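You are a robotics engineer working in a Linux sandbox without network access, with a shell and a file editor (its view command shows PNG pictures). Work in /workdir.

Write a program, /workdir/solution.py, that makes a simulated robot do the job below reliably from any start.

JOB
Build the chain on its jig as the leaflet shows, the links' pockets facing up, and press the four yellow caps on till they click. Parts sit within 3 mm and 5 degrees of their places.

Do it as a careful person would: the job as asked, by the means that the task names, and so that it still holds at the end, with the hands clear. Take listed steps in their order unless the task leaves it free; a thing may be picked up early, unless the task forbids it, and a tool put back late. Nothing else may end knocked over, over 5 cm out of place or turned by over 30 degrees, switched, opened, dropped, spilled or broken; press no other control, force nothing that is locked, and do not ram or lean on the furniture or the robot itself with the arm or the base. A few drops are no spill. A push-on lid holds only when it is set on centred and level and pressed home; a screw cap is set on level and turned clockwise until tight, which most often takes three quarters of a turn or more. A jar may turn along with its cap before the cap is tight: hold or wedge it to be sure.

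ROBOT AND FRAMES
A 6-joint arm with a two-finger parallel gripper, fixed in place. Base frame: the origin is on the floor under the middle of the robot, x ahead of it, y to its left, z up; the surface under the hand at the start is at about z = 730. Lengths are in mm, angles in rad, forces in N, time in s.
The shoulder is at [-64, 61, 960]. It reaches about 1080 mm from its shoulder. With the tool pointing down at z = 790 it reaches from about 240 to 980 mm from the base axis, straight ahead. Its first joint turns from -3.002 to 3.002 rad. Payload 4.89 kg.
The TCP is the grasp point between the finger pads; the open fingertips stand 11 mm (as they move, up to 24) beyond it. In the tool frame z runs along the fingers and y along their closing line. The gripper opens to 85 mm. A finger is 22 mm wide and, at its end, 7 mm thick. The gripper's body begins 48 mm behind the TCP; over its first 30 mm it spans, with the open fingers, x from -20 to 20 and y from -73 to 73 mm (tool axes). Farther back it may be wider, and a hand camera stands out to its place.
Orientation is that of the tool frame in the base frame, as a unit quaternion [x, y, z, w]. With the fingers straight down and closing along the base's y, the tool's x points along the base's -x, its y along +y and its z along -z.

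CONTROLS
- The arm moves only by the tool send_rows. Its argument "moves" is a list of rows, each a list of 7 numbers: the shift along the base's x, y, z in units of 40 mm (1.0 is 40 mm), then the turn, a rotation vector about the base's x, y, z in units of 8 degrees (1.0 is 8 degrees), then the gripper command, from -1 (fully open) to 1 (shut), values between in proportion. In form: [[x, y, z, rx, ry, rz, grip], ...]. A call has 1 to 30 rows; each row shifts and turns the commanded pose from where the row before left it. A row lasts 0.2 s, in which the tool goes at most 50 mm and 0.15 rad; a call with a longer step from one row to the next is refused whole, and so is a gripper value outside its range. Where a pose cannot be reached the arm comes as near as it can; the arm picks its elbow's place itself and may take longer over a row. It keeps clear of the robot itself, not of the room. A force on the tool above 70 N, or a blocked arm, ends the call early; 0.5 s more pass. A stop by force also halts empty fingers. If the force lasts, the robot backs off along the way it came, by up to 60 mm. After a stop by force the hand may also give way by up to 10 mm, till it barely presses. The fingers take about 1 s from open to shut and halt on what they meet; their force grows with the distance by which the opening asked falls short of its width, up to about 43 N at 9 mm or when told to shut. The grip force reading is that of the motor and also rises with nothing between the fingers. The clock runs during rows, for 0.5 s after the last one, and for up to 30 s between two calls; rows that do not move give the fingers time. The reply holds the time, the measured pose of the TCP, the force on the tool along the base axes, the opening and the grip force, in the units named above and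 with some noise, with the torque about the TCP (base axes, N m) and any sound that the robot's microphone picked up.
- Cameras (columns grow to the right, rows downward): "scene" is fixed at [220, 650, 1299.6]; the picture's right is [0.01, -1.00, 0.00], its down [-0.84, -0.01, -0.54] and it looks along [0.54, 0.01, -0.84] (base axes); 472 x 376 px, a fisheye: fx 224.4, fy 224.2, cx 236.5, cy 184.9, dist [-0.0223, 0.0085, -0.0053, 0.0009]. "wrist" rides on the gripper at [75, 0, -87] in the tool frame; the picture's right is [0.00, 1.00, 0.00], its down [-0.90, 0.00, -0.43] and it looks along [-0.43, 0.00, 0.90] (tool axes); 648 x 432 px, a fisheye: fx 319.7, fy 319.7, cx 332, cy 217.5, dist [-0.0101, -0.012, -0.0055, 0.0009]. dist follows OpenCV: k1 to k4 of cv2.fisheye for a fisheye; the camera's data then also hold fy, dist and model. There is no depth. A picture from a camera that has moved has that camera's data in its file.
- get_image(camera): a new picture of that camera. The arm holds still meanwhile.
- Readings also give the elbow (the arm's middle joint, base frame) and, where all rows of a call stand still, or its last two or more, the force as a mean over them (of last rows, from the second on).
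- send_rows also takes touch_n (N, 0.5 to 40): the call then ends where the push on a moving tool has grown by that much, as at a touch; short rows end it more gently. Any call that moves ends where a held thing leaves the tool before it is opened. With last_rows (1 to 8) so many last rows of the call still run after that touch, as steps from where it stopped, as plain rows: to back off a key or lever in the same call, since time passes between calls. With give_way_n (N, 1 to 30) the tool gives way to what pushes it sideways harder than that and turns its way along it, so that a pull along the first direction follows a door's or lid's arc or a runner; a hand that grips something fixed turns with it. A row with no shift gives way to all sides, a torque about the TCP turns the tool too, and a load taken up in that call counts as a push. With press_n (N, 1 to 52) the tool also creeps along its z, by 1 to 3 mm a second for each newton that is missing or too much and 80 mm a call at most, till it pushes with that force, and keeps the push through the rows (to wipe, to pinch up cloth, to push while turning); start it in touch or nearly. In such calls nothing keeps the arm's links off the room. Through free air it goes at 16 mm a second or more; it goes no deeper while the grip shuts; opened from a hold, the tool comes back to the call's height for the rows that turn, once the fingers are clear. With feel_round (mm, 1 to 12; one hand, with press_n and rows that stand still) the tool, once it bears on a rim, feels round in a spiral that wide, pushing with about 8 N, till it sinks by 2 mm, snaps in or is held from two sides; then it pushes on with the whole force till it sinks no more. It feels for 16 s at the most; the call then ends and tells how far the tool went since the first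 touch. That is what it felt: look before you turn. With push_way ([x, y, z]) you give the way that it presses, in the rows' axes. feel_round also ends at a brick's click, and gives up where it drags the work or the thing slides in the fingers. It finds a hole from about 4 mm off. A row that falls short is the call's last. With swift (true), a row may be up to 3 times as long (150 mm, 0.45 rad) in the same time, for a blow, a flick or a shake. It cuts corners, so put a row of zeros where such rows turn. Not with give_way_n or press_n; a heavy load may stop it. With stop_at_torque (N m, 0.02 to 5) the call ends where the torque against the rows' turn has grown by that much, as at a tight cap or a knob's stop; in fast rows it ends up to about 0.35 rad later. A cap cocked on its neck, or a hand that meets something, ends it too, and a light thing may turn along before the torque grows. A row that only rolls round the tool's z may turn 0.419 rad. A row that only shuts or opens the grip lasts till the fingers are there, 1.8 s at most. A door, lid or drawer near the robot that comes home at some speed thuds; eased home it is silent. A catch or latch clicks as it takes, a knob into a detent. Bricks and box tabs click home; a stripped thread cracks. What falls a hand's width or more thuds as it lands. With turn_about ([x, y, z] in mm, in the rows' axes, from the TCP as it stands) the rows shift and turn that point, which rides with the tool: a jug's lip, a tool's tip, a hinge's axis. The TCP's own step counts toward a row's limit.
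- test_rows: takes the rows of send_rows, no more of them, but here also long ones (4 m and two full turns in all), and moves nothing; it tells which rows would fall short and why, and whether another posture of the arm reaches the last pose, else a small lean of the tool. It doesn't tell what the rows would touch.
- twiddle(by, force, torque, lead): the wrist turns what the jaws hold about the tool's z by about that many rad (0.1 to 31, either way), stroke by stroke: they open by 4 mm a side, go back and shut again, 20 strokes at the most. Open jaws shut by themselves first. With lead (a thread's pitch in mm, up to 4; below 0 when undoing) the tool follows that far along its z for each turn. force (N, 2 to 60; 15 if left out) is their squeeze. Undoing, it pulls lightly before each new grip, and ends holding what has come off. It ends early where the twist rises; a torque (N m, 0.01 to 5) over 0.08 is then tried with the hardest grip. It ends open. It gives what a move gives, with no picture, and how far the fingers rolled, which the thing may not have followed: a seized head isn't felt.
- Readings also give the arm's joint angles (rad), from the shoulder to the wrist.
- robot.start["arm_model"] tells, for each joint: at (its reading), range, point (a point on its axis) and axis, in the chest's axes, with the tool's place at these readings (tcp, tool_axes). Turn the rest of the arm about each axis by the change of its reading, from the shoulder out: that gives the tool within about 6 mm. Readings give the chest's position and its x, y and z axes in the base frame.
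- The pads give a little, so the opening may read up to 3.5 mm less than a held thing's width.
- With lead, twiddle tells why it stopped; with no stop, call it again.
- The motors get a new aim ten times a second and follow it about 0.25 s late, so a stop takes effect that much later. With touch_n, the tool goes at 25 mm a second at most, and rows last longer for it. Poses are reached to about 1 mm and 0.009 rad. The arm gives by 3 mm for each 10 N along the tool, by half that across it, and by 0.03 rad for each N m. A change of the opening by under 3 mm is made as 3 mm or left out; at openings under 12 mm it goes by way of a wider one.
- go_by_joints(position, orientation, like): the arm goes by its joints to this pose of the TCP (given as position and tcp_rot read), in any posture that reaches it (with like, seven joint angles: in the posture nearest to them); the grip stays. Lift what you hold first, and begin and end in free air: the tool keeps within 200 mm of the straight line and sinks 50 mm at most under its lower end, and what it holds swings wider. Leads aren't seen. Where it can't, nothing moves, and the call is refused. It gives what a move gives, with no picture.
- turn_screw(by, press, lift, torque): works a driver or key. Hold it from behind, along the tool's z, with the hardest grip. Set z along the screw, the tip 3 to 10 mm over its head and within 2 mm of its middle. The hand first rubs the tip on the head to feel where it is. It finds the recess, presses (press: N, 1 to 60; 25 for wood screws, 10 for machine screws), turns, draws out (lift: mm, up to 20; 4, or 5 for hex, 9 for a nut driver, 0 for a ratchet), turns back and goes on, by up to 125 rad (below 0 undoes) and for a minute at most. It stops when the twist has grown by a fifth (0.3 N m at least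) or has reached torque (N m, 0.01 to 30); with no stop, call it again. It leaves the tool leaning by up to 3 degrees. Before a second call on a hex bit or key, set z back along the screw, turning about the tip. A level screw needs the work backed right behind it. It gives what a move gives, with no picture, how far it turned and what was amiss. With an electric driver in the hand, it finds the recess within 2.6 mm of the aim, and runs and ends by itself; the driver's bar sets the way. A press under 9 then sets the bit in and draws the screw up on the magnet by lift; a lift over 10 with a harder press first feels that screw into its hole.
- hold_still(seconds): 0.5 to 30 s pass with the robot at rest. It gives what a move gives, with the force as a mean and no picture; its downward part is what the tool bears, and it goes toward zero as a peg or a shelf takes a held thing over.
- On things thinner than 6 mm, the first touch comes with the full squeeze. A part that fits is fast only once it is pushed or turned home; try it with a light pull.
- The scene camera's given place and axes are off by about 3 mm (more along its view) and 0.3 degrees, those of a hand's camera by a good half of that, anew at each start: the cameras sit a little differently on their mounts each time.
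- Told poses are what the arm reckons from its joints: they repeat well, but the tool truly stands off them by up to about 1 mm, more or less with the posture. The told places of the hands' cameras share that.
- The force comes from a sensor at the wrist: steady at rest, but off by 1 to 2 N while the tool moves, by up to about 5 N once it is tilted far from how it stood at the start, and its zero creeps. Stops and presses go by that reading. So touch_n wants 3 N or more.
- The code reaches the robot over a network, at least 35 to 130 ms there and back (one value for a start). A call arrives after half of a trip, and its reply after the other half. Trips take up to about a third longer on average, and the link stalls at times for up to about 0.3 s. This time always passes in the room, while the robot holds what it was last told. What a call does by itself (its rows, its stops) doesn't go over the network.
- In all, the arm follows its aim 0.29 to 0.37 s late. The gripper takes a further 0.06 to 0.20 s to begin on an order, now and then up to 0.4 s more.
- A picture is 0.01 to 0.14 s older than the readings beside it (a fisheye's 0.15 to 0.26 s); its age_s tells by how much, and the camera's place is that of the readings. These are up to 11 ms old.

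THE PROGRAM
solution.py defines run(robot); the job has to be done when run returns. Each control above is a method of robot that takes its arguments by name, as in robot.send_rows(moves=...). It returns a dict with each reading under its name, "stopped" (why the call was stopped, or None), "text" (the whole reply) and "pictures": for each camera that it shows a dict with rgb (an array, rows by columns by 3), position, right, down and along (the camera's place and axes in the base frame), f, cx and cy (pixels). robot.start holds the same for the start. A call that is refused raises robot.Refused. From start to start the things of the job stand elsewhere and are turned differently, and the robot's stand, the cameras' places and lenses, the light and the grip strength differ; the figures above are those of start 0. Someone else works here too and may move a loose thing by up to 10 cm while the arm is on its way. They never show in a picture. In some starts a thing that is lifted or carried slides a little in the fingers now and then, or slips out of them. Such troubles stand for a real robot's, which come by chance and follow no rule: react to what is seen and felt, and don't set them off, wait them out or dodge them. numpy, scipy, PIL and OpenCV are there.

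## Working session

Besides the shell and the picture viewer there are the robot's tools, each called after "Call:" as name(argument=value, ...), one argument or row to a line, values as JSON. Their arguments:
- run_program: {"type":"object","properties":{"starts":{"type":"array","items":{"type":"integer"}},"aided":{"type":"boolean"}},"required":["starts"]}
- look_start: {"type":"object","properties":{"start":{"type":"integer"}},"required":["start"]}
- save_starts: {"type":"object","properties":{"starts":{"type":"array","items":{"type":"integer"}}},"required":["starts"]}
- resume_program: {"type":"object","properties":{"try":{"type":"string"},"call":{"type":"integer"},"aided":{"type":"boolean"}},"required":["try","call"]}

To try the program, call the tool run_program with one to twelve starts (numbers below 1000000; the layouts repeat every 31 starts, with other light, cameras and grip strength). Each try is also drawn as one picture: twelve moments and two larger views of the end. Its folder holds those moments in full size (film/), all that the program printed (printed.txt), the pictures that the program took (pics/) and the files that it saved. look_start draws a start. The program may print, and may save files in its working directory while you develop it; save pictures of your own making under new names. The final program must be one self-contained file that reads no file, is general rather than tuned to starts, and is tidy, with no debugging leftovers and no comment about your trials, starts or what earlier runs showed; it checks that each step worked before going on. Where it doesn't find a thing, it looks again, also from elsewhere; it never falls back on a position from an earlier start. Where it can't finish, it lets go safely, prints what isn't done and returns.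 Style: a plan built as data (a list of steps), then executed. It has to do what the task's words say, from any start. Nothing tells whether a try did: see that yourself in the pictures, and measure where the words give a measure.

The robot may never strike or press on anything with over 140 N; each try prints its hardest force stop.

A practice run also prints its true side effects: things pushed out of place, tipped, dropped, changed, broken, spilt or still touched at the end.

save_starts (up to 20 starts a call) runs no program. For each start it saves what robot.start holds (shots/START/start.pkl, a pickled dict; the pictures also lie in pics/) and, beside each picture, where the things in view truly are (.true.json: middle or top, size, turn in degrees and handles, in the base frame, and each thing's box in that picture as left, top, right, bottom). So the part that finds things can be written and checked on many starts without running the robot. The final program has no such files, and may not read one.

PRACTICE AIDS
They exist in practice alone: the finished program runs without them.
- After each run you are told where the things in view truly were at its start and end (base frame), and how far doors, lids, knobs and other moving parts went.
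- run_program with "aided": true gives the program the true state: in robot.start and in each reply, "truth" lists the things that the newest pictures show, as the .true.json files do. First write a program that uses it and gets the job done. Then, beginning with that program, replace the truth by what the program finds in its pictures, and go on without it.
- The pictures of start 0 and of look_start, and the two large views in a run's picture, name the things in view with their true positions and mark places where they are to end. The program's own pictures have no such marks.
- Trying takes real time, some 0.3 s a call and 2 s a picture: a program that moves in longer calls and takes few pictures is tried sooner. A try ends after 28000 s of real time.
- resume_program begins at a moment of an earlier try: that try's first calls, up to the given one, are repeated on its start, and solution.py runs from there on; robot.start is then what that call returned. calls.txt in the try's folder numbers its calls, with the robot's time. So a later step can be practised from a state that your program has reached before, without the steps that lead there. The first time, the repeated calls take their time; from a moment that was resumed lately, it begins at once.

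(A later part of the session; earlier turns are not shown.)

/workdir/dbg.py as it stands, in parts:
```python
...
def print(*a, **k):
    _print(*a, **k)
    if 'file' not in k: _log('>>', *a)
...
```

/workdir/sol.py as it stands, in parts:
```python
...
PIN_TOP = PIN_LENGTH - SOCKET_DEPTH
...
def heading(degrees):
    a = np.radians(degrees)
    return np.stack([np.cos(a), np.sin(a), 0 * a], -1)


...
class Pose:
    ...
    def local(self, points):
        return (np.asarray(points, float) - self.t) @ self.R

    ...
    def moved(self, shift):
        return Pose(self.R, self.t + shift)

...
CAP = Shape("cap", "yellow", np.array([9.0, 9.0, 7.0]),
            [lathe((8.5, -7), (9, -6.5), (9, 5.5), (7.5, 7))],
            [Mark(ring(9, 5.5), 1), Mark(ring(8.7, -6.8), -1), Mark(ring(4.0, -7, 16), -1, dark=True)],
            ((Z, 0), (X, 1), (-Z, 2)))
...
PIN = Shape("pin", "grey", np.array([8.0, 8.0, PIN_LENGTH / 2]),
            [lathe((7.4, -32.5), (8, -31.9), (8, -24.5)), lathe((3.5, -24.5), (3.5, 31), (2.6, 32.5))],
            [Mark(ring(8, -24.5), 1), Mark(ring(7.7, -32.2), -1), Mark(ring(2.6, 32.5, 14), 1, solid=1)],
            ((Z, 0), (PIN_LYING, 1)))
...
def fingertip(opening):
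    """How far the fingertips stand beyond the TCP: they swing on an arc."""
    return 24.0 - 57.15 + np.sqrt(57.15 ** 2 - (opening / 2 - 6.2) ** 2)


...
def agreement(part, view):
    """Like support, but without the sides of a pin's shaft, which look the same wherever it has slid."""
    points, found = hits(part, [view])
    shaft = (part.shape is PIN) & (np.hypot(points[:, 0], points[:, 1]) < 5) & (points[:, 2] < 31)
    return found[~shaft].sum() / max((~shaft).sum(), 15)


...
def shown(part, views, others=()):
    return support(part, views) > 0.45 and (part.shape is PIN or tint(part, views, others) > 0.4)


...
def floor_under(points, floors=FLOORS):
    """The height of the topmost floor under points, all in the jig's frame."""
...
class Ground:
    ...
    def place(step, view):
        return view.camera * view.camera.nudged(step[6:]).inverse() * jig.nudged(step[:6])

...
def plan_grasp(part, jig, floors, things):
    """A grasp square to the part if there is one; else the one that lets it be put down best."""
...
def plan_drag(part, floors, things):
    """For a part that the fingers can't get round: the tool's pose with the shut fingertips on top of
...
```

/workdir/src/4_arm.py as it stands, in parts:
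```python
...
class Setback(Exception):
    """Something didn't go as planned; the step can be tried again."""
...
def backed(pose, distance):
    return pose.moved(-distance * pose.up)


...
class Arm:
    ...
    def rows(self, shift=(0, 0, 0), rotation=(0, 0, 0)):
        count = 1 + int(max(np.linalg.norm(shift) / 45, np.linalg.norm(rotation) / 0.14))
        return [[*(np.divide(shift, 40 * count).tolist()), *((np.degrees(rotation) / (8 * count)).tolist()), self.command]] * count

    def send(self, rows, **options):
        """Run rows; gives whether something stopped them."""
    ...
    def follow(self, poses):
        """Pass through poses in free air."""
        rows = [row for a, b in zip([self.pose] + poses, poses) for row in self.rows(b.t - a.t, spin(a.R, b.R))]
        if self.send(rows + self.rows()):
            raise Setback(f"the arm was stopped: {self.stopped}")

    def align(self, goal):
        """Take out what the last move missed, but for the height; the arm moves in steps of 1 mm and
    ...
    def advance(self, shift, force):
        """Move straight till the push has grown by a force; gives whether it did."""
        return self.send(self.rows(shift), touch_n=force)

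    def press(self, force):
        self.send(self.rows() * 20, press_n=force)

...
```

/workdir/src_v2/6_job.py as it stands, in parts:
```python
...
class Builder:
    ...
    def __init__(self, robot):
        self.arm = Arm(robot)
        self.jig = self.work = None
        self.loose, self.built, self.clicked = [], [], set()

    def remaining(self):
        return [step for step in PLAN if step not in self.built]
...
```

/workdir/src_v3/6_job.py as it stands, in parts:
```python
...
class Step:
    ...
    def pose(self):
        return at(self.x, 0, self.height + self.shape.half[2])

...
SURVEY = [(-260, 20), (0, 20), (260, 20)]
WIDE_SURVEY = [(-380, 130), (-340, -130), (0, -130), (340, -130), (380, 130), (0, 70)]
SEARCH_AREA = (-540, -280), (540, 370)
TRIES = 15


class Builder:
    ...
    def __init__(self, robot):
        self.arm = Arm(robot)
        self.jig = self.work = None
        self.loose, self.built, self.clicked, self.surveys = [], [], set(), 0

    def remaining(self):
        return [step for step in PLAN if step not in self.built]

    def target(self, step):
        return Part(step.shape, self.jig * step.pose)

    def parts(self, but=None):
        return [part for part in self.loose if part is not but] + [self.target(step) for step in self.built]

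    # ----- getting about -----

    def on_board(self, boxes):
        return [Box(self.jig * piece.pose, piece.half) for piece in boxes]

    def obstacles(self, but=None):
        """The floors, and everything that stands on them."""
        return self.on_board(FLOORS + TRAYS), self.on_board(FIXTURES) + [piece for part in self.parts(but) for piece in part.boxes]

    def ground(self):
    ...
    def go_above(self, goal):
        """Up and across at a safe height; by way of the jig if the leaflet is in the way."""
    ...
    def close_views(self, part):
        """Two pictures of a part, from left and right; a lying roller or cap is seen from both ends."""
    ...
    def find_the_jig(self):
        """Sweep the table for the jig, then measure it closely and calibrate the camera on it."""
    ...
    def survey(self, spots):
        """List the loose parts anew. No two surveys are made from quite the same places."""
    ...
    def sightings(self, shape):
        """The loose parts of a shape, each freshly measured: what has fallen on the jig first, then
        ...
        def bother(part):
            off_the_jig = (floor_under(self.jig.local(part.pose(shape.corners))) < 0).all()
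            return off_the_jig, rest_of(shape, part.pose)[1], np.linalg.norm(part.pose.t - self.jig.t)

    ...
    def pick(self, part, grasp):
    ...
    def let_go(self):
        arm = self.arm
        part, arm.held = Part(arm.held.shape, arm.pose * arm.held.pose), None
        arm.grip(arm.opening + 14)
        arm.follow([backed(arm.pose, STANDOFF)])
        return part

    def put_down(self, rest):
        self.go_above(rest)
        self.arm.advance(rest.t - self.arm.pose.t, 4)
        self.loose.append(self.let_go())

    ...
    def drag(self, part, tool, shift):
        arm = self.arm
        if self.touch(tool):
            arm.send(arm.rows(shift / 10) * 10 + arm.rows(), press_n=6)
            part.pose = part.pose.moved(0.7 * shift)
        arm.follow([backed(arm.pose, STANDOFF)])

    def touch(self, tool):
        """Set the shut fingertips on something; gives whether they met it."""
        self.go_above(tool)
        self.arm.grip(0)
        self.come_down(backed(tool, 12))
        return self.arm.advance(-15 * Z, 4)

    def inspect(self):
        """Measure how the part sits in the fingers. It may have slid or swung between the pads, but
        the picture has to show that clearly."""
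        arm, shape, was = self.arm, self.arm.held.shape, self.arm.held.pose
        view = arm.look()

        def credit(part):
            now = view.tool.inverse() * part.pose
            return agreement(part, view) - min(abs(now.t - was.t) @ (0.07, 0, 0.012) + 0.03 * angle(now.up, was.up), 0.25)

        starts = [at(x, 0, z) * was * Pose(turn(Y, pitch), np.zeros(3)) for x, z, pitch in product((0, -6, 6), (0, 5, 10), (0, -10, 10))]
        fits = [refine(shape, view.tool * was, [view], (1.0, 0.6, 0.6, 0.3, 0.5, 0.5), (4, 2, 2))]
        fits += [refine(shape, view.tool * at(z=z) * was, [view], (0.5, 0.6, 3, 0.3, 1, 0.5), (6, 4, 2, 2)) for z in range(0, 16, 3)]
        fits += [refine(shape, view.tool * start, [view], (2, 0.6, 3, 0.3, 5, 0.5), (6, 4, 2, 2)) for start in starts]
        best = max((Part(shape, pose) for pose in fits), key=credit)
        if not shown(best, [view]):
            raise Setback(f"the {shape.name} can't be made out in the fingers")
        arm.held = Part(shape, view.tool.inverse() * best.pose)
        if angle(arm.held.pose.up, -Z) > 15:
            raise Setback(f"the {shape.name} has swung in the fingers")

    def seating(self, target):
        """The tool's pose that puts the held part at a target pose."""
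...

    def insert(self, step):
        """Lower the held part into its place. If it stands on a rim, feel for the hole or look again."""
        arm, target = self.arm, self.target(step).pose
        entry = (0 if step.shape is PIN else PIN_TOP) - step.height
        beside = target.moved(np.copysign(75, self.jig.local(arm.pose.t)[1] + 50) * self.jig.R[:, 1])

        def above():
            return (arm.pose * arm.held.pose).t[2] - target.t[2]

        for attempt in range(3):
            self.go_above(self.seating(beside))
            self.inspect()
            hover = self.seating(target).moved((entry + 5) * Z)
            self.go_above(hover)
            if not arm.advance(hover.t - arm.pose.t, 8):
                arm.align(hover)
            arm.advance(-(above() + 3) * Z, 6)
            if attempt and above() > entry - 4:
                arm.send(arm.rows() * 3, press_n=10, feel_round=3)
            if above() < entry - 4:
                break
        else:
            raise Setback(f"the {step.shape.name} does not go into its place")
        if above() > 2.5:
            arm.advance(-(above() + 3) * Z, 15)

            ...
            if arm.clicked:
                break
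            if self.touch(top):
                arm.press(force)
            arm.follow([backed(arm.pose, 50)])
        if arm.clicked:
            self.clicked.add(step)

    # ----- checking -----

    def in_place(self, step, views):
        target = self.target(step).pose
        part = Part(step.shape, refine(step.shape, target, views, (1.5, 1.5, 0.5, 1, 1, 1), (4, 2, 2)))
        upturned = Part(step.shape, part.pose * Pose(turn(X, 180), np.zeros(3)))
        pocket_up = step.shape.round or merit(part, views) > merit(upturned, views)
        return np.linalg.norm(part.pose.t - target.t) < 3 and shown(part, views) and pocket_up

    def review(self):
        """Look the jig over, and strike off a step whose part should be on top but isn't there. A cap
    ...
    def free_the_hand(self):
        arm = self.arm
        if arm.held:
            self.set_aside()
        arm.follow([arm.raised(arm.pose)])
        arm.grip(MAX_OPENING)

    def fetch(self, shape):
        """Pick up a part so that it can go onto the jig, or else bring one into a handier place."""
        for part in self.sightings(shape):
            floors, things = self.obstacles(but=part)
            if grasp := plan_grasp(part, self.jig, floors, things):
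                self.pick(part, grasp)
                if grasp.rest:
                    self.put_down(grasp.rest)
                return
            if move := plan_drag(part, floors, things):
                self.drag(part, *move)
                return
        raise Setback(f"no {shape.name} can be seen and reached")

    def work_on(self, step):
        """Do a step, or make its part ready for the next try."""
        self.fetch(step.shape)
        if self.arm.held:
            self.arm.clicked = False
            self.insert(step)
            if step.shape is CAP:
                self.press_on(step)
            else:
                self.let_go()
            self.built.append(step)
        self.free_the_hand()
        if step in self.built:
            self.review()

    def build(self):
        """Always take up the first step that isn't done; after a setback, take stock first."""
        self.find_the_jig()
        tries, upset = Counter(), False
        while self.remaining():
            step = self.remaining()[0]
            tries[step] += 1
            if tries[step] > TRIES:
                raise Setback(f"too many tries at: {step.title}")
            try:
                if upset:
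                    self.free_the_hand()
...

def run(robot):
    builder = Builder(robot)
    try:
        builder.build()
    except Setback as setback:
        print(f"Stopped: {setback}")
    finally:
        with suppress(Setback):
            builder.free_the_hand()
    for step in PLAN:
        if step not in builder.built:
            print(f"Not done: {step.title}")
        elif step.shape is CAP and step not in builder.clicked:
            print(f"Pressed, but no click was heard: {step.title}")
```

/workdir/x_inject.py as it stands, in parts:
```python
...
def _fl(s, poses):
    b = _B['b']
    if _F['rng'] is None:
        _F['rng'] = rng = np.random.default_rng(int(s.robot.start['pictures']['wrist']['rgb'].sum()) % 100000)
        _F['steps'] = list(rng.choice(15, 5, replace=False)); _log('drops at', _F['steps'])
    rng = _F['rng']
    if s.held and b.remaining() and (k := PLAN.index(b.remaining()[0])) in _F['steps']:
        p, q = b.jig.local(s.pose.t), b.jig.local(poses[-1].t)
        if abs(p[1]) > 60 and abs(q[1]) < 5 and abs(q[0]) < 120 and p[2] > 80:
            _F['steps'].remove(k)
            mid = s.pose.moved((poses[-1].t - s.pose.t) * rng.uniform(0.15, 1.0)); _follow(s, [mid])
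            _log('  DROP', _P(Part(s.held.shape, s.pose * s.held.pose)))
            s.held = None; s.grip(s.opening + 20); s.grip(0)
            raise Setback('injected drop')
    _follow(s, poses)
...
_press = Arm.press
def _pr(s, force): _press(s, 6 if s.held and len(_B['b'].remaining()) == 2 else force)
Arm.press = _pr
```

View /workdir/pics/a.png

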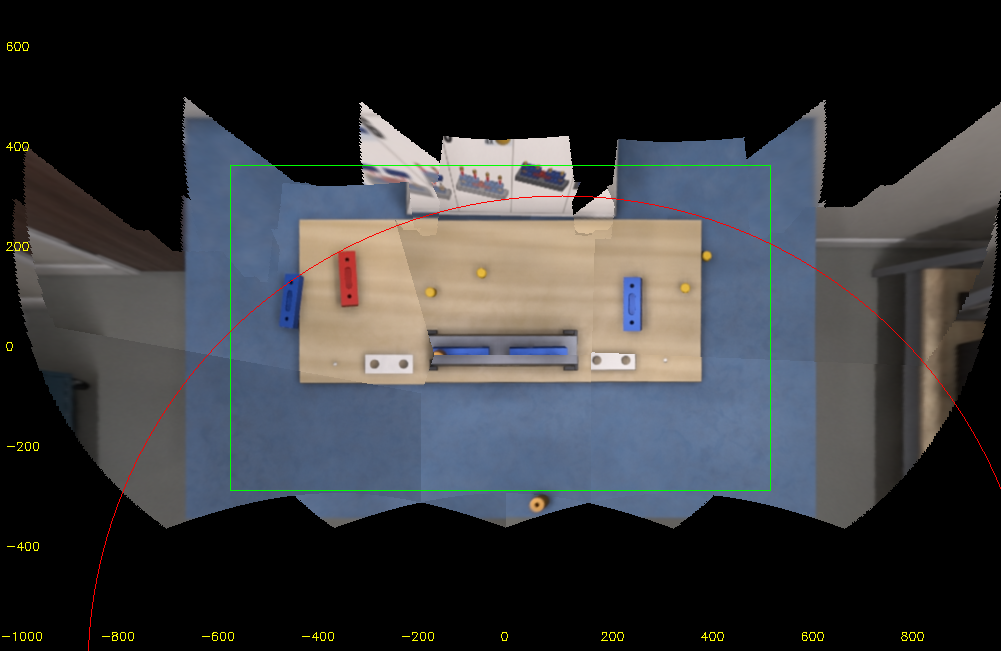

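```bash
cd /workdir && python3 - <<'E'
p='src/6_job.py'; s=open(p).read()
def rep(a,b):
    global s
    assert s.count(a)==1,(s.count(a),a); s=s.replace(a,b)
def between(a,b,new):
    global s
    i=s.index(a); j=s.index(b,i); s=s[:i]+new+s[j:]
rep('''WIDE_SURVEY = [(-380, 130), (-340, -130), (0, -130), (340, -130), (380, 130), (0, 70)]
SEARCH_AREA = (-540, -280), (540, 370)
TRIES = 15
''','''WIDE_SURVEY = [(-380, 130), (-380, -170), (0, -170), (380, -170), (380, 130), (0, 70)]
SEARCH_AREA = (-620, -340), (620, 370)
# Shifts by which a part is tried on its place. It is looked at again before each round.
TAP_ROUNDS = [[0 * X], [0 * X, *1.6 * heading(np.arange(0, 360, 60))], 2.8 * heading(np.arange(0, 360, 40))]
TRIES, SEARCHES = 30, 4
''')
rep('''        self.loose, self.built, self.clicked, self.surveys = [], [], set(), 0
''','''        self.loose, self.built, self.clicked = [], [], set()
        self.surveys = self.vain_searches = 0
''')
rep('''    # ----- getting about -----
''','''    def on_the_jig(self, part):
        return (floor_under(self.jig.local(part.pose(part.shape.corners))) >= 0).any()

    # ----- getting about -----
''')
rep('''            off_the_jig = (floor_under(self.jig.local(part.pose(shape.corners))) < 0).all()
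            return off_the_jig, rest_of''','''            return not self.on_the_jig(part), rest_of''')
rep("        if not shown(best, [view]):\n","        if agreement(best, view) < 0.45:\n")
between("    def insert(self, step):","    # ----- checking -----",'''    def height_over(self, target):
        return (self.arm.pose * self.arm.held.pose).t[2] - target.t[2]

    def taps(self, target, clearance):
        """Bring the held part to one place after another, that far over a target."""
        arm = self.arm
        beside = target.moved(np.copysign(75, self.jig.local(arm.pose.t)[1] + 50) * self.jig.R[:, 1])
        for shifts in TAP_ROUNDS:
            self.go_above(self.seating(beside))
            self.inspect()
            hover = self.seating(target).moved(clearance * Z)
            self.go_above(hover)
            if arm.advance(hover.t - arm.pose.t, 8):
                continue
            for shift in shifts:
                arm.align(hover.moved(shift))
                yield
                arm.follow([arm.pose.moved(Z * (hover.t[2] - arm.pose.t[2]))])

    def insert(self, step):
        """Lower the held part into its place. If it binds on the way, push it home with a yielding hand."""
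        arm, target = self.arm, self.target(step).pose
        entry = (0 if step.shape is PIN else PIN_TOP) - step.height
        for _ in self.taps(target, entry + 5):
            arm.advance(-(self.height_over(target) + 3) * Z, 10 if step.shape is PIN else 6)
            if self.height_over(target) < entry - 4:
                if self.height_over(target) > 2.5:
                    arm.press(10, give_way_n=2)
                if self.height_over(target) < 12:
                    return
                break
        raise Setback(f"the {step.shape.name} does not go into its place")

    def press_on(self, step):
        """Press a cap till it clicks: in the grip if it is held, and then with the shut fingertips."""
        arm = self.arm
        if arm.held:
            arm.press(35)
            self.let_go()
        top = Pose(self.work.R, self.target(step).pose((0, 0, CAP.half[2] + fingertip(0))))
        for force in (42, 52):
            if arm.clicked:
                break
            if self.touch(top):
                arm.press(force)
            arm.follow([backed(arm.pose, 50)])
        if arm.clicked:
            self.clicked.add(step)

''')
between("    def fetch(self, shape):","def run(robot):",'''    def fetch(self, shape):
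        """Pick up a part so that it can go onto the jig, or else bring one into a handier place."""
        for part in self.sightings(shape):
            floors, things = self.obstacles(but=part)
            if grasp := plan_grasp(part, self.jig, floors, things):
                self.pick(part, grasp)
                if grasp.rest:
                    self.put_down(grasp.rest)
                return
            if move := plan_drag(part, floors, things):
                self.drag(part, *move)
                return
        self.vain_searches += 1
        raise Setback(f"no {shape.name} can be seen and reached")

    def finish(self, step):
        """Leave a part that has reached its place, and check it."""
        if step.shape is CAP:
            self.press_on(step)
        elif self.arm.held:
            self.let_go()
        self.built.append(step)
        self.vain_searches = 0
        self.free_the_hand()
        self.review()

    def work_on(self, step):
        """Do a step, or else prepare it: clear the jig, or make the step's part ready."""
        strays = [part for part in self.loose if self.on_the_jig(part) and part.shape is not step.shape]
        self.fetch(strays[0].shape if strays else step.shape)
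        if strays or not self.arm.held:
            self.free_the_hand()
            return
        self.arm.clicked = False
        self.insert(step)
        self.finish(step)

    def take_stock(self, step):
        """See what still stands, whether the step's part has fallen into its place, and what lies about."""
        self.free_the_hand()
        self.loose, self.arm.clicked = [], False
        self.review()
        if self.in_place(step, self.close_views(self.target(step))):
            self.finish(step)
        self.survey(SURVEY)

    def build(self):
        """Always take up the first step that isn't done; after a setback, take stock first."""
        self.find_the_jig()
        tries, action = Counter(), self.work_on
        while self.remaining():
            step = self.remaining()[0]
            tries[step] += 1
            if tries[step] > TRIES or self.vain_searches >= SEARCHES:
                raise Setback(f"too many tries at: {step.title}")
            try:
                action(step)
                action = self.work_on
            except (Setback, ValueError, IndexError, cv2.error) as trouble:
                print(f"{step.title}: {trouble}")
                action = self.take_stock


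''')
open(p,'w').write(s)
p='src/4_arm.py'; s=open(p).read()
rep('''    def press(self, force):
        self.send(self.rows() * 20, press_n=force)''','''    def press(self, force, **options):
        self.send(self.rows() * 20, press_n=force, **options)''')
open(p,'w').write(s)
E
./build.sh dbg.py; cat > t_stray.py <<'E'
import glob,re,numpy as np
for d in sorted(glob.glob('runs/01[2-9]_*')+glob.glob('runs/02*')):
    for l in open(d+'/log.txt'):
        if l.startswith('  = survey'):
            for m in re.finditer(r'([a-z ]+)\[(.*?)\]T(\d+)',l):
                p=np.array(m.group(2).split(),float)
                if abs(p[0])<165 and abs(p[1])<55: print(d[5:],m.group(0))
E
python3 t_stray.py | uniq -c | head -50
```

```text
      1 014_start18  pin[-138.    38.9  -10.9]T84
      1 014_start18  pin[-34.4  15.   32.5]T0
      1 014_start21  pin[-101.3   48.5    8.5]T0
      1 014_start21  pin[-143.6   -8.     0.5]T91
      1 014_start26  pin[-33.1  32.   32.5]T0
      1 014_start26  pin[102.   26.8  32.5]T0
      1 014_start4  pin[-32.1  13.4  32.5]T0
      1 014_start4  pin[36.5 12.3 32.5]T0
      1 014_start7  pin[104.  -32.9   3.9]T89
      1 014_start7  blue link[63.4 -2.  11.9]T3
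      1 014_start7  blue link[59.8 -0.5 21.3]T16
      1 014_start7  blue link[62.6 -2.9  8. ]T0
      1 014_start7  blue link[60.5 -0.2 21.1]T17
      1 014_start7  blue link[62.3 -1.  10.5]T5
      1 014_start7  blue link[60.5 -0.3 21.3]T17
      1 014_start7  blue link[64.2 -0.3 16. ]T8
      1 014_start7  pin[-143.3   -7.8   -0.1]T92
      1 014_start7  blue link[59.4 -0.1 20.5]T17
      1 014_start7  blue link[63.1 -1.7 13.4]T6
      1 014_start7  blue link[59.2 -0.4 20.8]T17
      1 014_start7  pin[-144.9   10.   -20.4]T90
      1 014_start7  blue link[63.2 -2.3 16.3]T10
      1 014_start7  blue link[60.7 -0.3 21.4]T17
      1 014_start7  blue link[63.1 -1.2 13.5]T7
      1 014_start7  blue link[62.2 -0.4 22.5]T17
      1 014_start7  blue link[63.9 -0.4 16. ]T8
      1 014_start7  blue link[57.7  0.1 18.8]T17
      1 014_start7  blue link[63.2 -1.1 14.3]T7
      1 014_start7  blue link[60.4 -0.4 21.3]T17
      1 014_start7  blue link[62.7 -2.3 15.5]T9
      1 014_start7  blue link[60.  -0.7 20.6]T16
      1 014_start7  blue link[62.9 -1.4 15.7]T9
      1 014_start7  blue link[60.9 -0.2 21.4]T17
      1 014_start7  blue link[63.5 -0.6 16.6]T10
      1 014_start7  blue link[58.4 -0.2 19.7]T17
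      1 014_start7  blue link[63.6 -0.6 17.1]T10
      1 014_start7  blue link[62.2 -0.7 22.4]T17
```

```bash
cd /workdir && python3 - <<'E'
p='src/6_job.py'; s=open(p).read()
a='''        strays = [part for part in self.loose if self.on_the_jig(part) and part.shape is not step.shape]
'''
b='''        later = {other.shape for other in self.remaining()} - {step.shape}
        strays = [part for part in self.loose if part.shape in later and self.on_the_jig(part)]
'''
assert a in s; open(p,'w').write(s.replace(a,b))
p='x_inject.py'; s=open(p).read()
s=s.replace("rng.uniform(0.15, 1.0)","min(rng.uniform(0.3, 1.3), 1)").replace("2.8 * heading","2.4 * heading").replace("def _pr(s, force): _press(s, 6 if s.held and len(_B['b'].remaining()) == 2 else force)","def _pr(s, force, **k): _press(s, 6 if s.held and len(_B['b'].remaining()) == 2 else force, **k)")
open(p,'w').write(s)
E
./build.sh dbg.py x_inject.py
```

```text
(no output)
```

Call:
run_program(
  starts=[24,22,5,6,15,20],
)

```text
start 24: the program ran to its end; ended at 825 s after 403 calls; force stops 0; side effects: none; picture: runs/016_start24/film.png
truly, at the start (base frame, mm): chain pin middle [268.0, 664.0, 775.0], turned -45.0 degrees; chain pin middle [229.0, 703.0, 775.0], turned -45.0 degrees; chain pin middle [551.0, 381.0, 775.0], turned -45.0 degrees; chain pin middle [590.0, 342.0, 775.0], turned -45.0 degrees; blue link middle [300.0, 795.0, 750.0], turned -45.0 degrees; blue link middle [827.0, 416.0, 750.0], turned -105.0 degrees; blue link middle [455.0, 800.0, 750.0], turned -143.0 degrees; blue link middle [665.0, 556.0, 750.0], turned -66.0 degrees; red link middle [307.0, 881.0, 750.0], turned -59.0 degrees; bronze roller middle [282.0, 705.0, 750.0], turned -141.0 degrees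; bronze roller middle [400.0, 451.0, 738.0], turned -104.0 degrees; pin cap middle [663.0, 450.0, 749.0], turned 20.0 degrees; pin cap middle [789.0, 286.0, 737.0], turned 142.0 degrees; pin cap middle [554.0, 712.0, 749.0], turned 158.0 degrees; pin cap middle [535.0, 629.0, 749.0], turned -44.0 degrees
truly, at the end (base frame, mm): chain pin middle [355.0, 612.0, 791.0], turned -180.0 degrees; chain pin middle [451.0, 516.0, 791.0], turned -150.0 degrees; chain pin middle [403.0, 564.0, 791.0], turned -90.0 degrees; blue link middle [475.0, 492.0, 774.0], turned -135.0 degrees; blue link middle [827.0, 416.0, 750.0], turned -105.0 degrees; blue link middle [510.0, 527.0, 758.0], turned 49.0 degrees; blue link middle [379.0, 589.0, 774.0], turned -135.0 degrees; red link middle [307.0, 881.0, 750.0], turned -59.0 degrees; bronze roller middle [503.0, 472.0, 826.0], turned 128.0 degrees; bronze roller middle [355.0, 612.0, 790.0], turned 166.0 degrees; pin cap middle [663.0, 450.0, 749.0], turned 20.0 degrees; pin cap middle [789.0, 286.0, 737.0], turned 142.0 degrees; pin cap middle [554.0, 712.0, 749.0], turned 158.0 degrees; pin cap middle [535.0, 629.0, 749.0], turned -44.0 degrees; chain kit board middle [494.0, 607.0, 740.0], turned -45.0 degrees; chain jig middle [427.0, 540.0, 754.0], turned -45.0 degrees
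pin 3 into its socket: injected drop
lower blue link onto pins 3 and 4: injected drop
roller onto pin 4: injected drop
roller onto pin 4: no roller can be seen and reached
roller onto pin 4: no roller can be seen and reached
roller onto pin 4: no roller can be seen and reached
roller onto pin 4: no roller can be seen and reached
Stopped: too many tries at: roller onto pin 4
Not done: roller onto pin 4
Not done: red link onto pins 2 and 3
Not done: upper blue link onto pins 1 and 2
Not done: upper blue link onto pins 3 and 4
Not done: cap onto pin 1
Not done: cap onto pin 2
Not done: cap onto pin 3
Not done: cap onto pin 4

start 22: the program ran to its end; ended at 1055 s after 540 calls; force stops 0; side effects: none; picture: runs/016_start22/film.png
truly, at the start (base frame, mm): chain pin middle [303.0, 629.0, 775.0], turned -45.0 degrees; chain pin middle [264.0, 668.0, 775.0], turned -45.0 degrees; chain pin middle [586.0, 346.0, 775.0], turned -45.0 degrees; blue link middle [335.0, 759.0, 750.0], turned -45.0 degrees; blue link middle [858.0, 313.0, 746.0], turned -59.0 degrees; blue link middle [563.0, 535.0, 750.0], turned -131.0 degrees; blue link middle [651.0, 439.0, 750.0], turned 73.0 degrees; red link middle [334.0, 832.0, 750.0], turned -42.0 degrees; bronze roller middle [194.0, 791.0, 750.0], turned -147.0 degrees; bronze roller middle [705.0, 264.0, 750.0], turned -12.0 degrees; pin cap middle [708.0, 372.0, 749.0], turned -61.0 degrees; pin cap middle [809.0, 368.0, 749.0], turned -7.0 degrees; pin cap middle [641.0, 622.0, 749.0], turned 159.0 degrees; pin cap middle [712.0, 521.0, 749.0], turned -144.0 degrees; chain jig middle [462.0, 505.0, 754.0], turned -45.0 degrees; chain kit board middle [530.0, 572.0, 740.0], turned -45.0 degrees
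truly, at the end (base frame, mm): chain pin middle [390.0, 577.0, 791.0], turned 180.0 degrees; chain pin middle [486.0, 481.0, 791.0], turned -150.0 degrees; chain pin middle [438.0, 529.0, 791.0], turned -106.0 degrees; chain pin middle [534.0, 433.0, 791.0], turned -37.0 degrees; blue link middle [414.0, 553.0, 806.0], turned -136.0 degrees; blue link middle [858.0, 313.0, 746.0], turned -59.0 degrees; blue link middle [414.0, 553.0, 774.0], turned -135.0 degrees; blue link middle [510.0, 457.0, 774.0], turned 45.0 degrees; red link middle [462.0, 505.0, 790.0], turned 45.0 degrees; bronze roller middle [534.0, 433.0, 790.0], turned 93.0 degrees; pin cap middle [708.0, 372.0, 749.0], turned -61.0 degrees; pin cap middle [809.0, 368.0, 749.0], turned -7.0 degrees; pin cap middle [641.0, 622.0, 749.0], turned 159.0 degrees; pin cap middle [712.0, 521.0, 749.0], turned -144.0 degrees; chain kit board middle [530.0, 572.0, 740.0], turned -45.0 degrees; chain jig middle [462.0, 505.0, 754.0], turned -45.0 degrees
pin 4 into its socket: the pin is not in its place (pin 4 into its socket)
red link onto pins 2 and 3: injected drop
upper blue link onto pins 1 and 2: injected drop
upper blue link onto pins 1 and 2: the roller is not in its place (roller onto pin 1)
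roller onto pin 1: no roller can be seen and reached
roller onto pin 1: no roller can be seen and reached
roller onto pin 1: no roller can be seen and reached
roller onto pin 1: no roller can be seen and reached
Stopped: too many tries at: roller onto pin 1
Not done: roller onto pin 1
Not done: upper blue link onto pins 1 and 2
Not done: upper blue link onto pins 3 and 4
Not done: cap onto pin 1
Not done: cap onto pin 2
Not done: cap onto pin 3
Not done: cap onto pin 4

start 5: the program ran to its end; ended at 1051 s after 391 calls; force stops 0; side effects: none; picture: runs/016_start5/film.png
truly, at the start (base frame, mm): chain pin middle [445.0, 629.0, 775.0], turned -45.0 degrees; chain pin middle [406.0, 668.0, 775.0], turned -45.0 degrees; chain pin middle [728.0, 346.0, 775.0], turned -45.0 degrees; chain pin middle [767.0, 307.0, 775.0], turned -45.0 degrees; blue link middle [538.0, 776.0, 750.0], turned 43.0 degrees; blue link middle [882.0, 402.0, 750.0], turned 100.0 degrees; blue link middle [787.0, 565.0, 750.0], turned -1.0 degrees; blue link middle [809.0, 427.0, 750.0], turned -45.0 degrees; red link middle [436.0, 825.0, 750.0], turned 126.0 degrees; bronze roller middle [374.0, 747.0, 750.0], turned -179.0 degrees; bronze roller middle [844.0, 253.0, 750.0], turned -116.0 degrees; pin cap middle [566.0, 660.0, 749.0], turned -157.0 degrees; pin cap middle [685.0, 672.0, 749.0], turned 55.0 degrees
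truly, at the end (base frame, mm): chain pin middle [532.0, 577.0, 791.0], turned -180.0 degrees; chain pin middle [580.0, 529.0, 791.0], turned -115.0 degrees; blue link middle [538.0, 776.0, 750.0], turned 43.0 degrees; blue link middle [882.0, 402.0, 750.0], turned 100.0 degrees; blue link middle [557.0, 553.0, 774.0], turned -135.0 degrees; blue link middle [656.0, 465.0, 828.0], turned 49.0 degrees; red link middle [436.0, 825.0, 750.0], turned 126.0 degrees; bronze roller middle [374.0, 747.0, 750.0], turned -179.0 degrees; bronze roller middle [844.0, 253.0, 750.0], turned -116.0 degrees; pin cap middle [931.0, 322.0, 749.0], turned -71.0 degrees; pin cap middle [1003.0, 355.0, 749.0], turned -166.0 degrees; pin cap middle [566.0, 660.0, 749.0], turned -157.0 degrees; pin cap middle [685.0, 672.0, 749.0], turned 55.0 degrees; chain jig middle [604.0, 505.0, 754.0], turned -45.0 degrees; chain kit board middle [671.0, 572.0, 740.0], turned -45.0 degrees; leaflet middle [869.0, 753.0, 863.0], turned -44.0 degrees
lower blue link onto pins 1 and 2: injected drop
lower blue link onto pins 3 and 4: injected drop
lower blue link onto pins 3 and 4: the pin is not in its place (pin 3 into its socket)
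pin 3 into its socket: the pin is not in its place (pin 4 into its socket)
pin 3 into its socket: no pin can be seen and reached
pin 3 into its socket: no pin can be seen and reached
pin 3 into its socket: no pin can be seen and reached
pin 3 into its socket: no pin can be seen and reached
Stopped: too many tries at: pin 3 into its socket
Not done: pin 3 into its socket
Not done: pin 4 into its socket
Not done: lower blue link onto pins 3 and 4
Not done: roller onto pin 1
Not done: roller onto pin 4
Not done: red link onto pins 2 and 3
Not done: upper blue link onto pins 1 and 2
Not done: upper blue link onto pins 3 and 4
Not done: cap onto pin 1
Not done: cap onto pin 2
Not done: cap onto pin 3
Not done: cap onto pin 4

start 6: the program ran to its end; ended at 1912 s after 865 calls; force stops 0; side effects: none; picture: runs/016_start6/film.png
truly, at the start (base frame, mm): chain pin middle [374.0, 629.0, 775.0], turned -45.0 degrees; chain pin middle [335.0, 668.0, 775.0], turned -45.0 degrees; chain pin middle [657.0, 346.0, 775.0], turned -45.0 degrees; chain pin middle [696.0, 307.0, 775.0], turned -45.0 degrees; blue link middle [492.0, 830.0, 750.0], turned -118.0 degrees; blue link middle [863.0, 291.0, 750.0], turned -48.0 degrees; blue link middle [501.0, 712.0, 750.0], turned -145.0 degrees; blue link middle [748.0, 567.0, 750.0], turned -153.0 degrees; red link middle [324.0, 816.0, 750.0], turned -25.0 degrees; bronze roller middle [299.0, 620.0, 738.0], turned -44.0 degrees; bronze roller middle [465.0, 433.0, 738.0], turned 5.0 degrees; pin cap middle [798.0, 349.0, 749.0], turned 70.0 degrees; pin cap middle [867.0, 398.0, 749.0], turned 36.0 degrees; pin cap middle [496.0, 624.0, 749.0], turned -29.0 degrees; pin cap middle [647.0, 486.0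, 749.0], turned -59.0 degrees; chain jig middle [533.0, 505.0, 754.0], turned -45.0 degrees
truly, at the end (base frame, mm): chain pin middle [461.0, 578.0, 791.0], turned 150.0 degrees; chain pin middle [605.0, 433.0, 791.0], turned -164.0 degrees; chain pin middle [508.0, 529.0, 791.0], turned -30.0 degrees; chain pin middle [606.0, 501.0, 775.0], turned -127.0 degrees; blue link middle [484.0, 553.0, 806.0], turned -136.0 degrees; blue link middle [863.0, 291.0, 750.0], turned -48.0 degrees; blue link middle [606.0, 467.0, 774.0], turned 180.0 degrees; blue link middle [485.0, 553.0, 774.0], turned 44.0 degrees; red link middle [532.0, 505.0, 789.0], turned 45.0 degrees; bronze roller middle [605.0, 433.0, 790.0], turned -141.0 degrees; pin cap middle [798.0, 349.0, 749.0], turned 70.0 degrees; pin cap middle [867.0, 398.0, 749.0], turned 36.0 degrees; pin cap middle [496.0, 624.0, 749.0], turned -29.0 degrees; pin cap middle [647.0, 486.0, 749.0], turned -59.0 degrees; chain kit board middle [600.0, 572.0, 740.0], turned -45.0 degrees; chain jig middle [533.0, 505.0, 754.0], turned -45.0 degrees
pin 1 into its socket: injected drop
lower blue link onto pins 1 and 2: the blue link does not go into its place
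lower blue link onto pins 1 and 2: the pin is not in its place (pin 1 into its socket)
pin 1 into its socket: the pin is not in its place (pin 2 into its socket)
roller onto pin 1: injected drop
roller onto pin 4: injected drop
red link onto pins 2 and 3: the red link is not in its place (red link onto pins 2 and 3)
red link onto pins 2 and 3: the red link does not go into its place
upper blue link onto pins 1 and 2: injected drop
upper blue link onto pins 1 and 2: the roller is not in its place (roller onto pin 1)
roller onto pin 1: no roller can be seen and reached
roller onto pin 1: no roller can be seen and reached
roller onto pin 1: no roller can be seen and reached
roller onto pin 1: no roller can be seen and reached
Stopped: too many tries at: roller onto pin 1
Not done: roller onto pin 1
Not done: upper blue link onto pins 1 and 2
Not done: upper blue link onto pins 3 and 4
Not done: cap onto pin 1
Not done: cap onto pin 2
Not done: cap onto pin 3
Not done: cap onto pin 4

start 15: the program ran to its end; ended at 1220 s after 661 calls; force stops 0; side effects: none; picture: runs/016_start15/film.png
truly, at the start (base frame, mm): chain pin middle [233.0, 629.0, 775.0], turned -45.0 degrees; chain pin middle [194.0, 668.0, 775.0], turned -45.0 degrees; chain pin middle [515.0, 346.0, 775.0], turned -45.0 degrees; chain pin middle [554.0, 307.0, 775.0], turned -45.0 degrees; blue link middle [339.0, 819.0, 750.0], turned -45.0 degrees; blue link middle [806.0, 372.0, 750.0], turned -135.0 degrees; blue link middle [479.0, 560.0, 750.0], turned -166.0 degrees; blue link middle [595.0, 470.0, 750.0], turned 34.0 degrees; red link middle [234.0, 750.0, 750.0], turned -9.0 degrees; bronze roller middle [619.0, 323.0, 750.0], turned 72.0 degrees; pin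 cap middle [701.0, 343.0, 749.0], turned 92.0 degrees; pin cap middle [753.0, 306.0, 749.0], turned 179.0 degrees; pin cap middle [389.0, 800.0, 749.0], turned -153.0 degrees; pin cap middle [542.0, 441.0, 749.0], turned 132.0 degrees; chain jig middle [392.0, 505.0, 754.0], turned -45.0 degrees; chain kit board middle [459.0, 572.0, 740.0], turned -45.0 degrees
truly, at the end (base frame, mm): blue link middle [344.0, 554.0, 806.0], turned -135.0 degrees; blue link middle [440.0, 457.0, 806.0], turned -135.0 degrees; blue link middle [344.0, 554.0, 774.0], turned 45.0 degrees; blue link middle [440.0, 458.0, 774.0], turned 45.0 degrees; red link middle [392.0, 505.0, 790.0], turned -135.0 degrees; bronze roller middle [464.0, 433.0, 790.0], turned 36.0 degrees; pin cap middle [416.0, 481.0, 821.0], turned 31.0 degrees; pin cap middle [464.0, 433.0, 821.0], turned 112.0 degrees; pin cap middle [368.0, 530.0, 821.0], turned 106.0 degrees; pin cap middle [320.0, 578.0, 821.0], turned 75.0 degrees; chain jig middle [392.0, 505.0, 754.0], turned -45.0 degrees; chain kit board middle [459.0, 572.0, 740.0], turned -45.0 degrees; leaflet middle [671.0, 747.0, 863.0], turned -45.0 degrees
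pin 1 into its socket: injected drop
pin 3 into its socket: injected drop
red link onto pins 2 and 3: injected drop
cap onto pin 1: injected drop
cap onto pin 4: injected drop

start 20: the program ran to its end; ended at 820 s after 452 calls; force stops 0; side effects: none; picture: runs/016_start20/film.png
truly, at the start (base frame, mm): chain pin middle [233.0, 699.0, 775.0], turned -45.0 degrees; chain pin middle [194.0, 738.0, 775.0], turned -45.0 degrees; chain pin middle [515.0, 416.0, 775.0], turned -45.0 degrees; chain pin middle [554.0, 378.0, 775.0], turned -45.0 degrees; blue link middle [264.0, 830.0, 750.0], turned -45.0 degrees; blue link middle [660.0, 410.0, 750.0], turned 56.0 degrees; blue link middle [286.0, 752.0, 750.0], turned 150.0 degrees; blue link middle [621.0, 639.0, 750.0], turned 14.0 degrees; red link middle [169.0, 896.0, 750.0], turned -44.0 degrees; bronze roller middle [82.0, 727.0, 738.0], turned 152.0 degrees; bronze roller middle [427.0, 369.0, 738.0], turned 30.0 degrees; pin cap middle [697.0, 543.0, 749.0], turned -122.0 degrees; pin cap middle [768.0, 458.0, 749.0], turned -67.0 degrees; pin cap middle [497.0, 579.0, 749.0], turned 50.0 degrees; chain jig middle [392.0, 576.0, 754.0], turned -45.0 degrees
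truly, at the end (base frame, mm): chain pin middle [320.0, 648.0, 791.0], turned 0.0 degrees; chain pin middle [416.0, 552.0, 791.0], turned 16.0 degrees; chain pin middle [368.0, 600.0, 791.0], turned 75.0 degrees; chain pin middle [464.0, 504.0, 791.0], turned 59.0 degrees; blue link middle [344.0, 624.0, 806.0], turned 45.0 degrees; blue link middle [660.0, 410.0, 750.0], turned 56.0 degrees; blue link middle [344.0, 624.0, 774.0], turned -135.0 degrees; blue link middle [440.0, 528.0, 774.0], turned 45.0 degrees; red link middle [392.0, 576.0, 790.0], turned 45.0 degrees; bronze roller middle [464.0, 504.0, 790.0], turned -148.0 degrees; pin cap middle [697.0, 543.0, 749.0], turned -122.0 degrees; pin cap middle [768.0, 458.0, 749.0], turned -67.0 degrees; pin cap middle [486.0, 697.0, 749.0], turned -65.0 degrees; pin cap middle [497.0, 579.0, 749.0], turned 50.0 degrees; chain kit board middle [459.0, 643.0, 740.0], turned -45.0 degrees; leaflet middle [653.0, 831.0, 863.0], turned -46.0 degrees
pin 4 into its socket: injected drop
upper blue link onto pins 1 and 2: injected drop
upper blue link onto pins 1 and 2: the roller is not in its place (roller onto pin 1)
roller onto pin 1: no roller can be seen and reached
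roller onto pin 1: no roller can be seen and reached
roller onto pin 1: no roller can be seen and reached
roller onto pin 1: no roller can be seen and reached
Stopped: too many tries at: roller onto pin 1
Not done: roller onto pin 1
Not done: upper blue link onto pins 1 and 2
Not done: upper blue link onto pins 3 and 4
Not done: cap onto pin 1
Not done: cap onto pin 2
Not done: cap onto pin 3
Not done: cap onto pin 4
```

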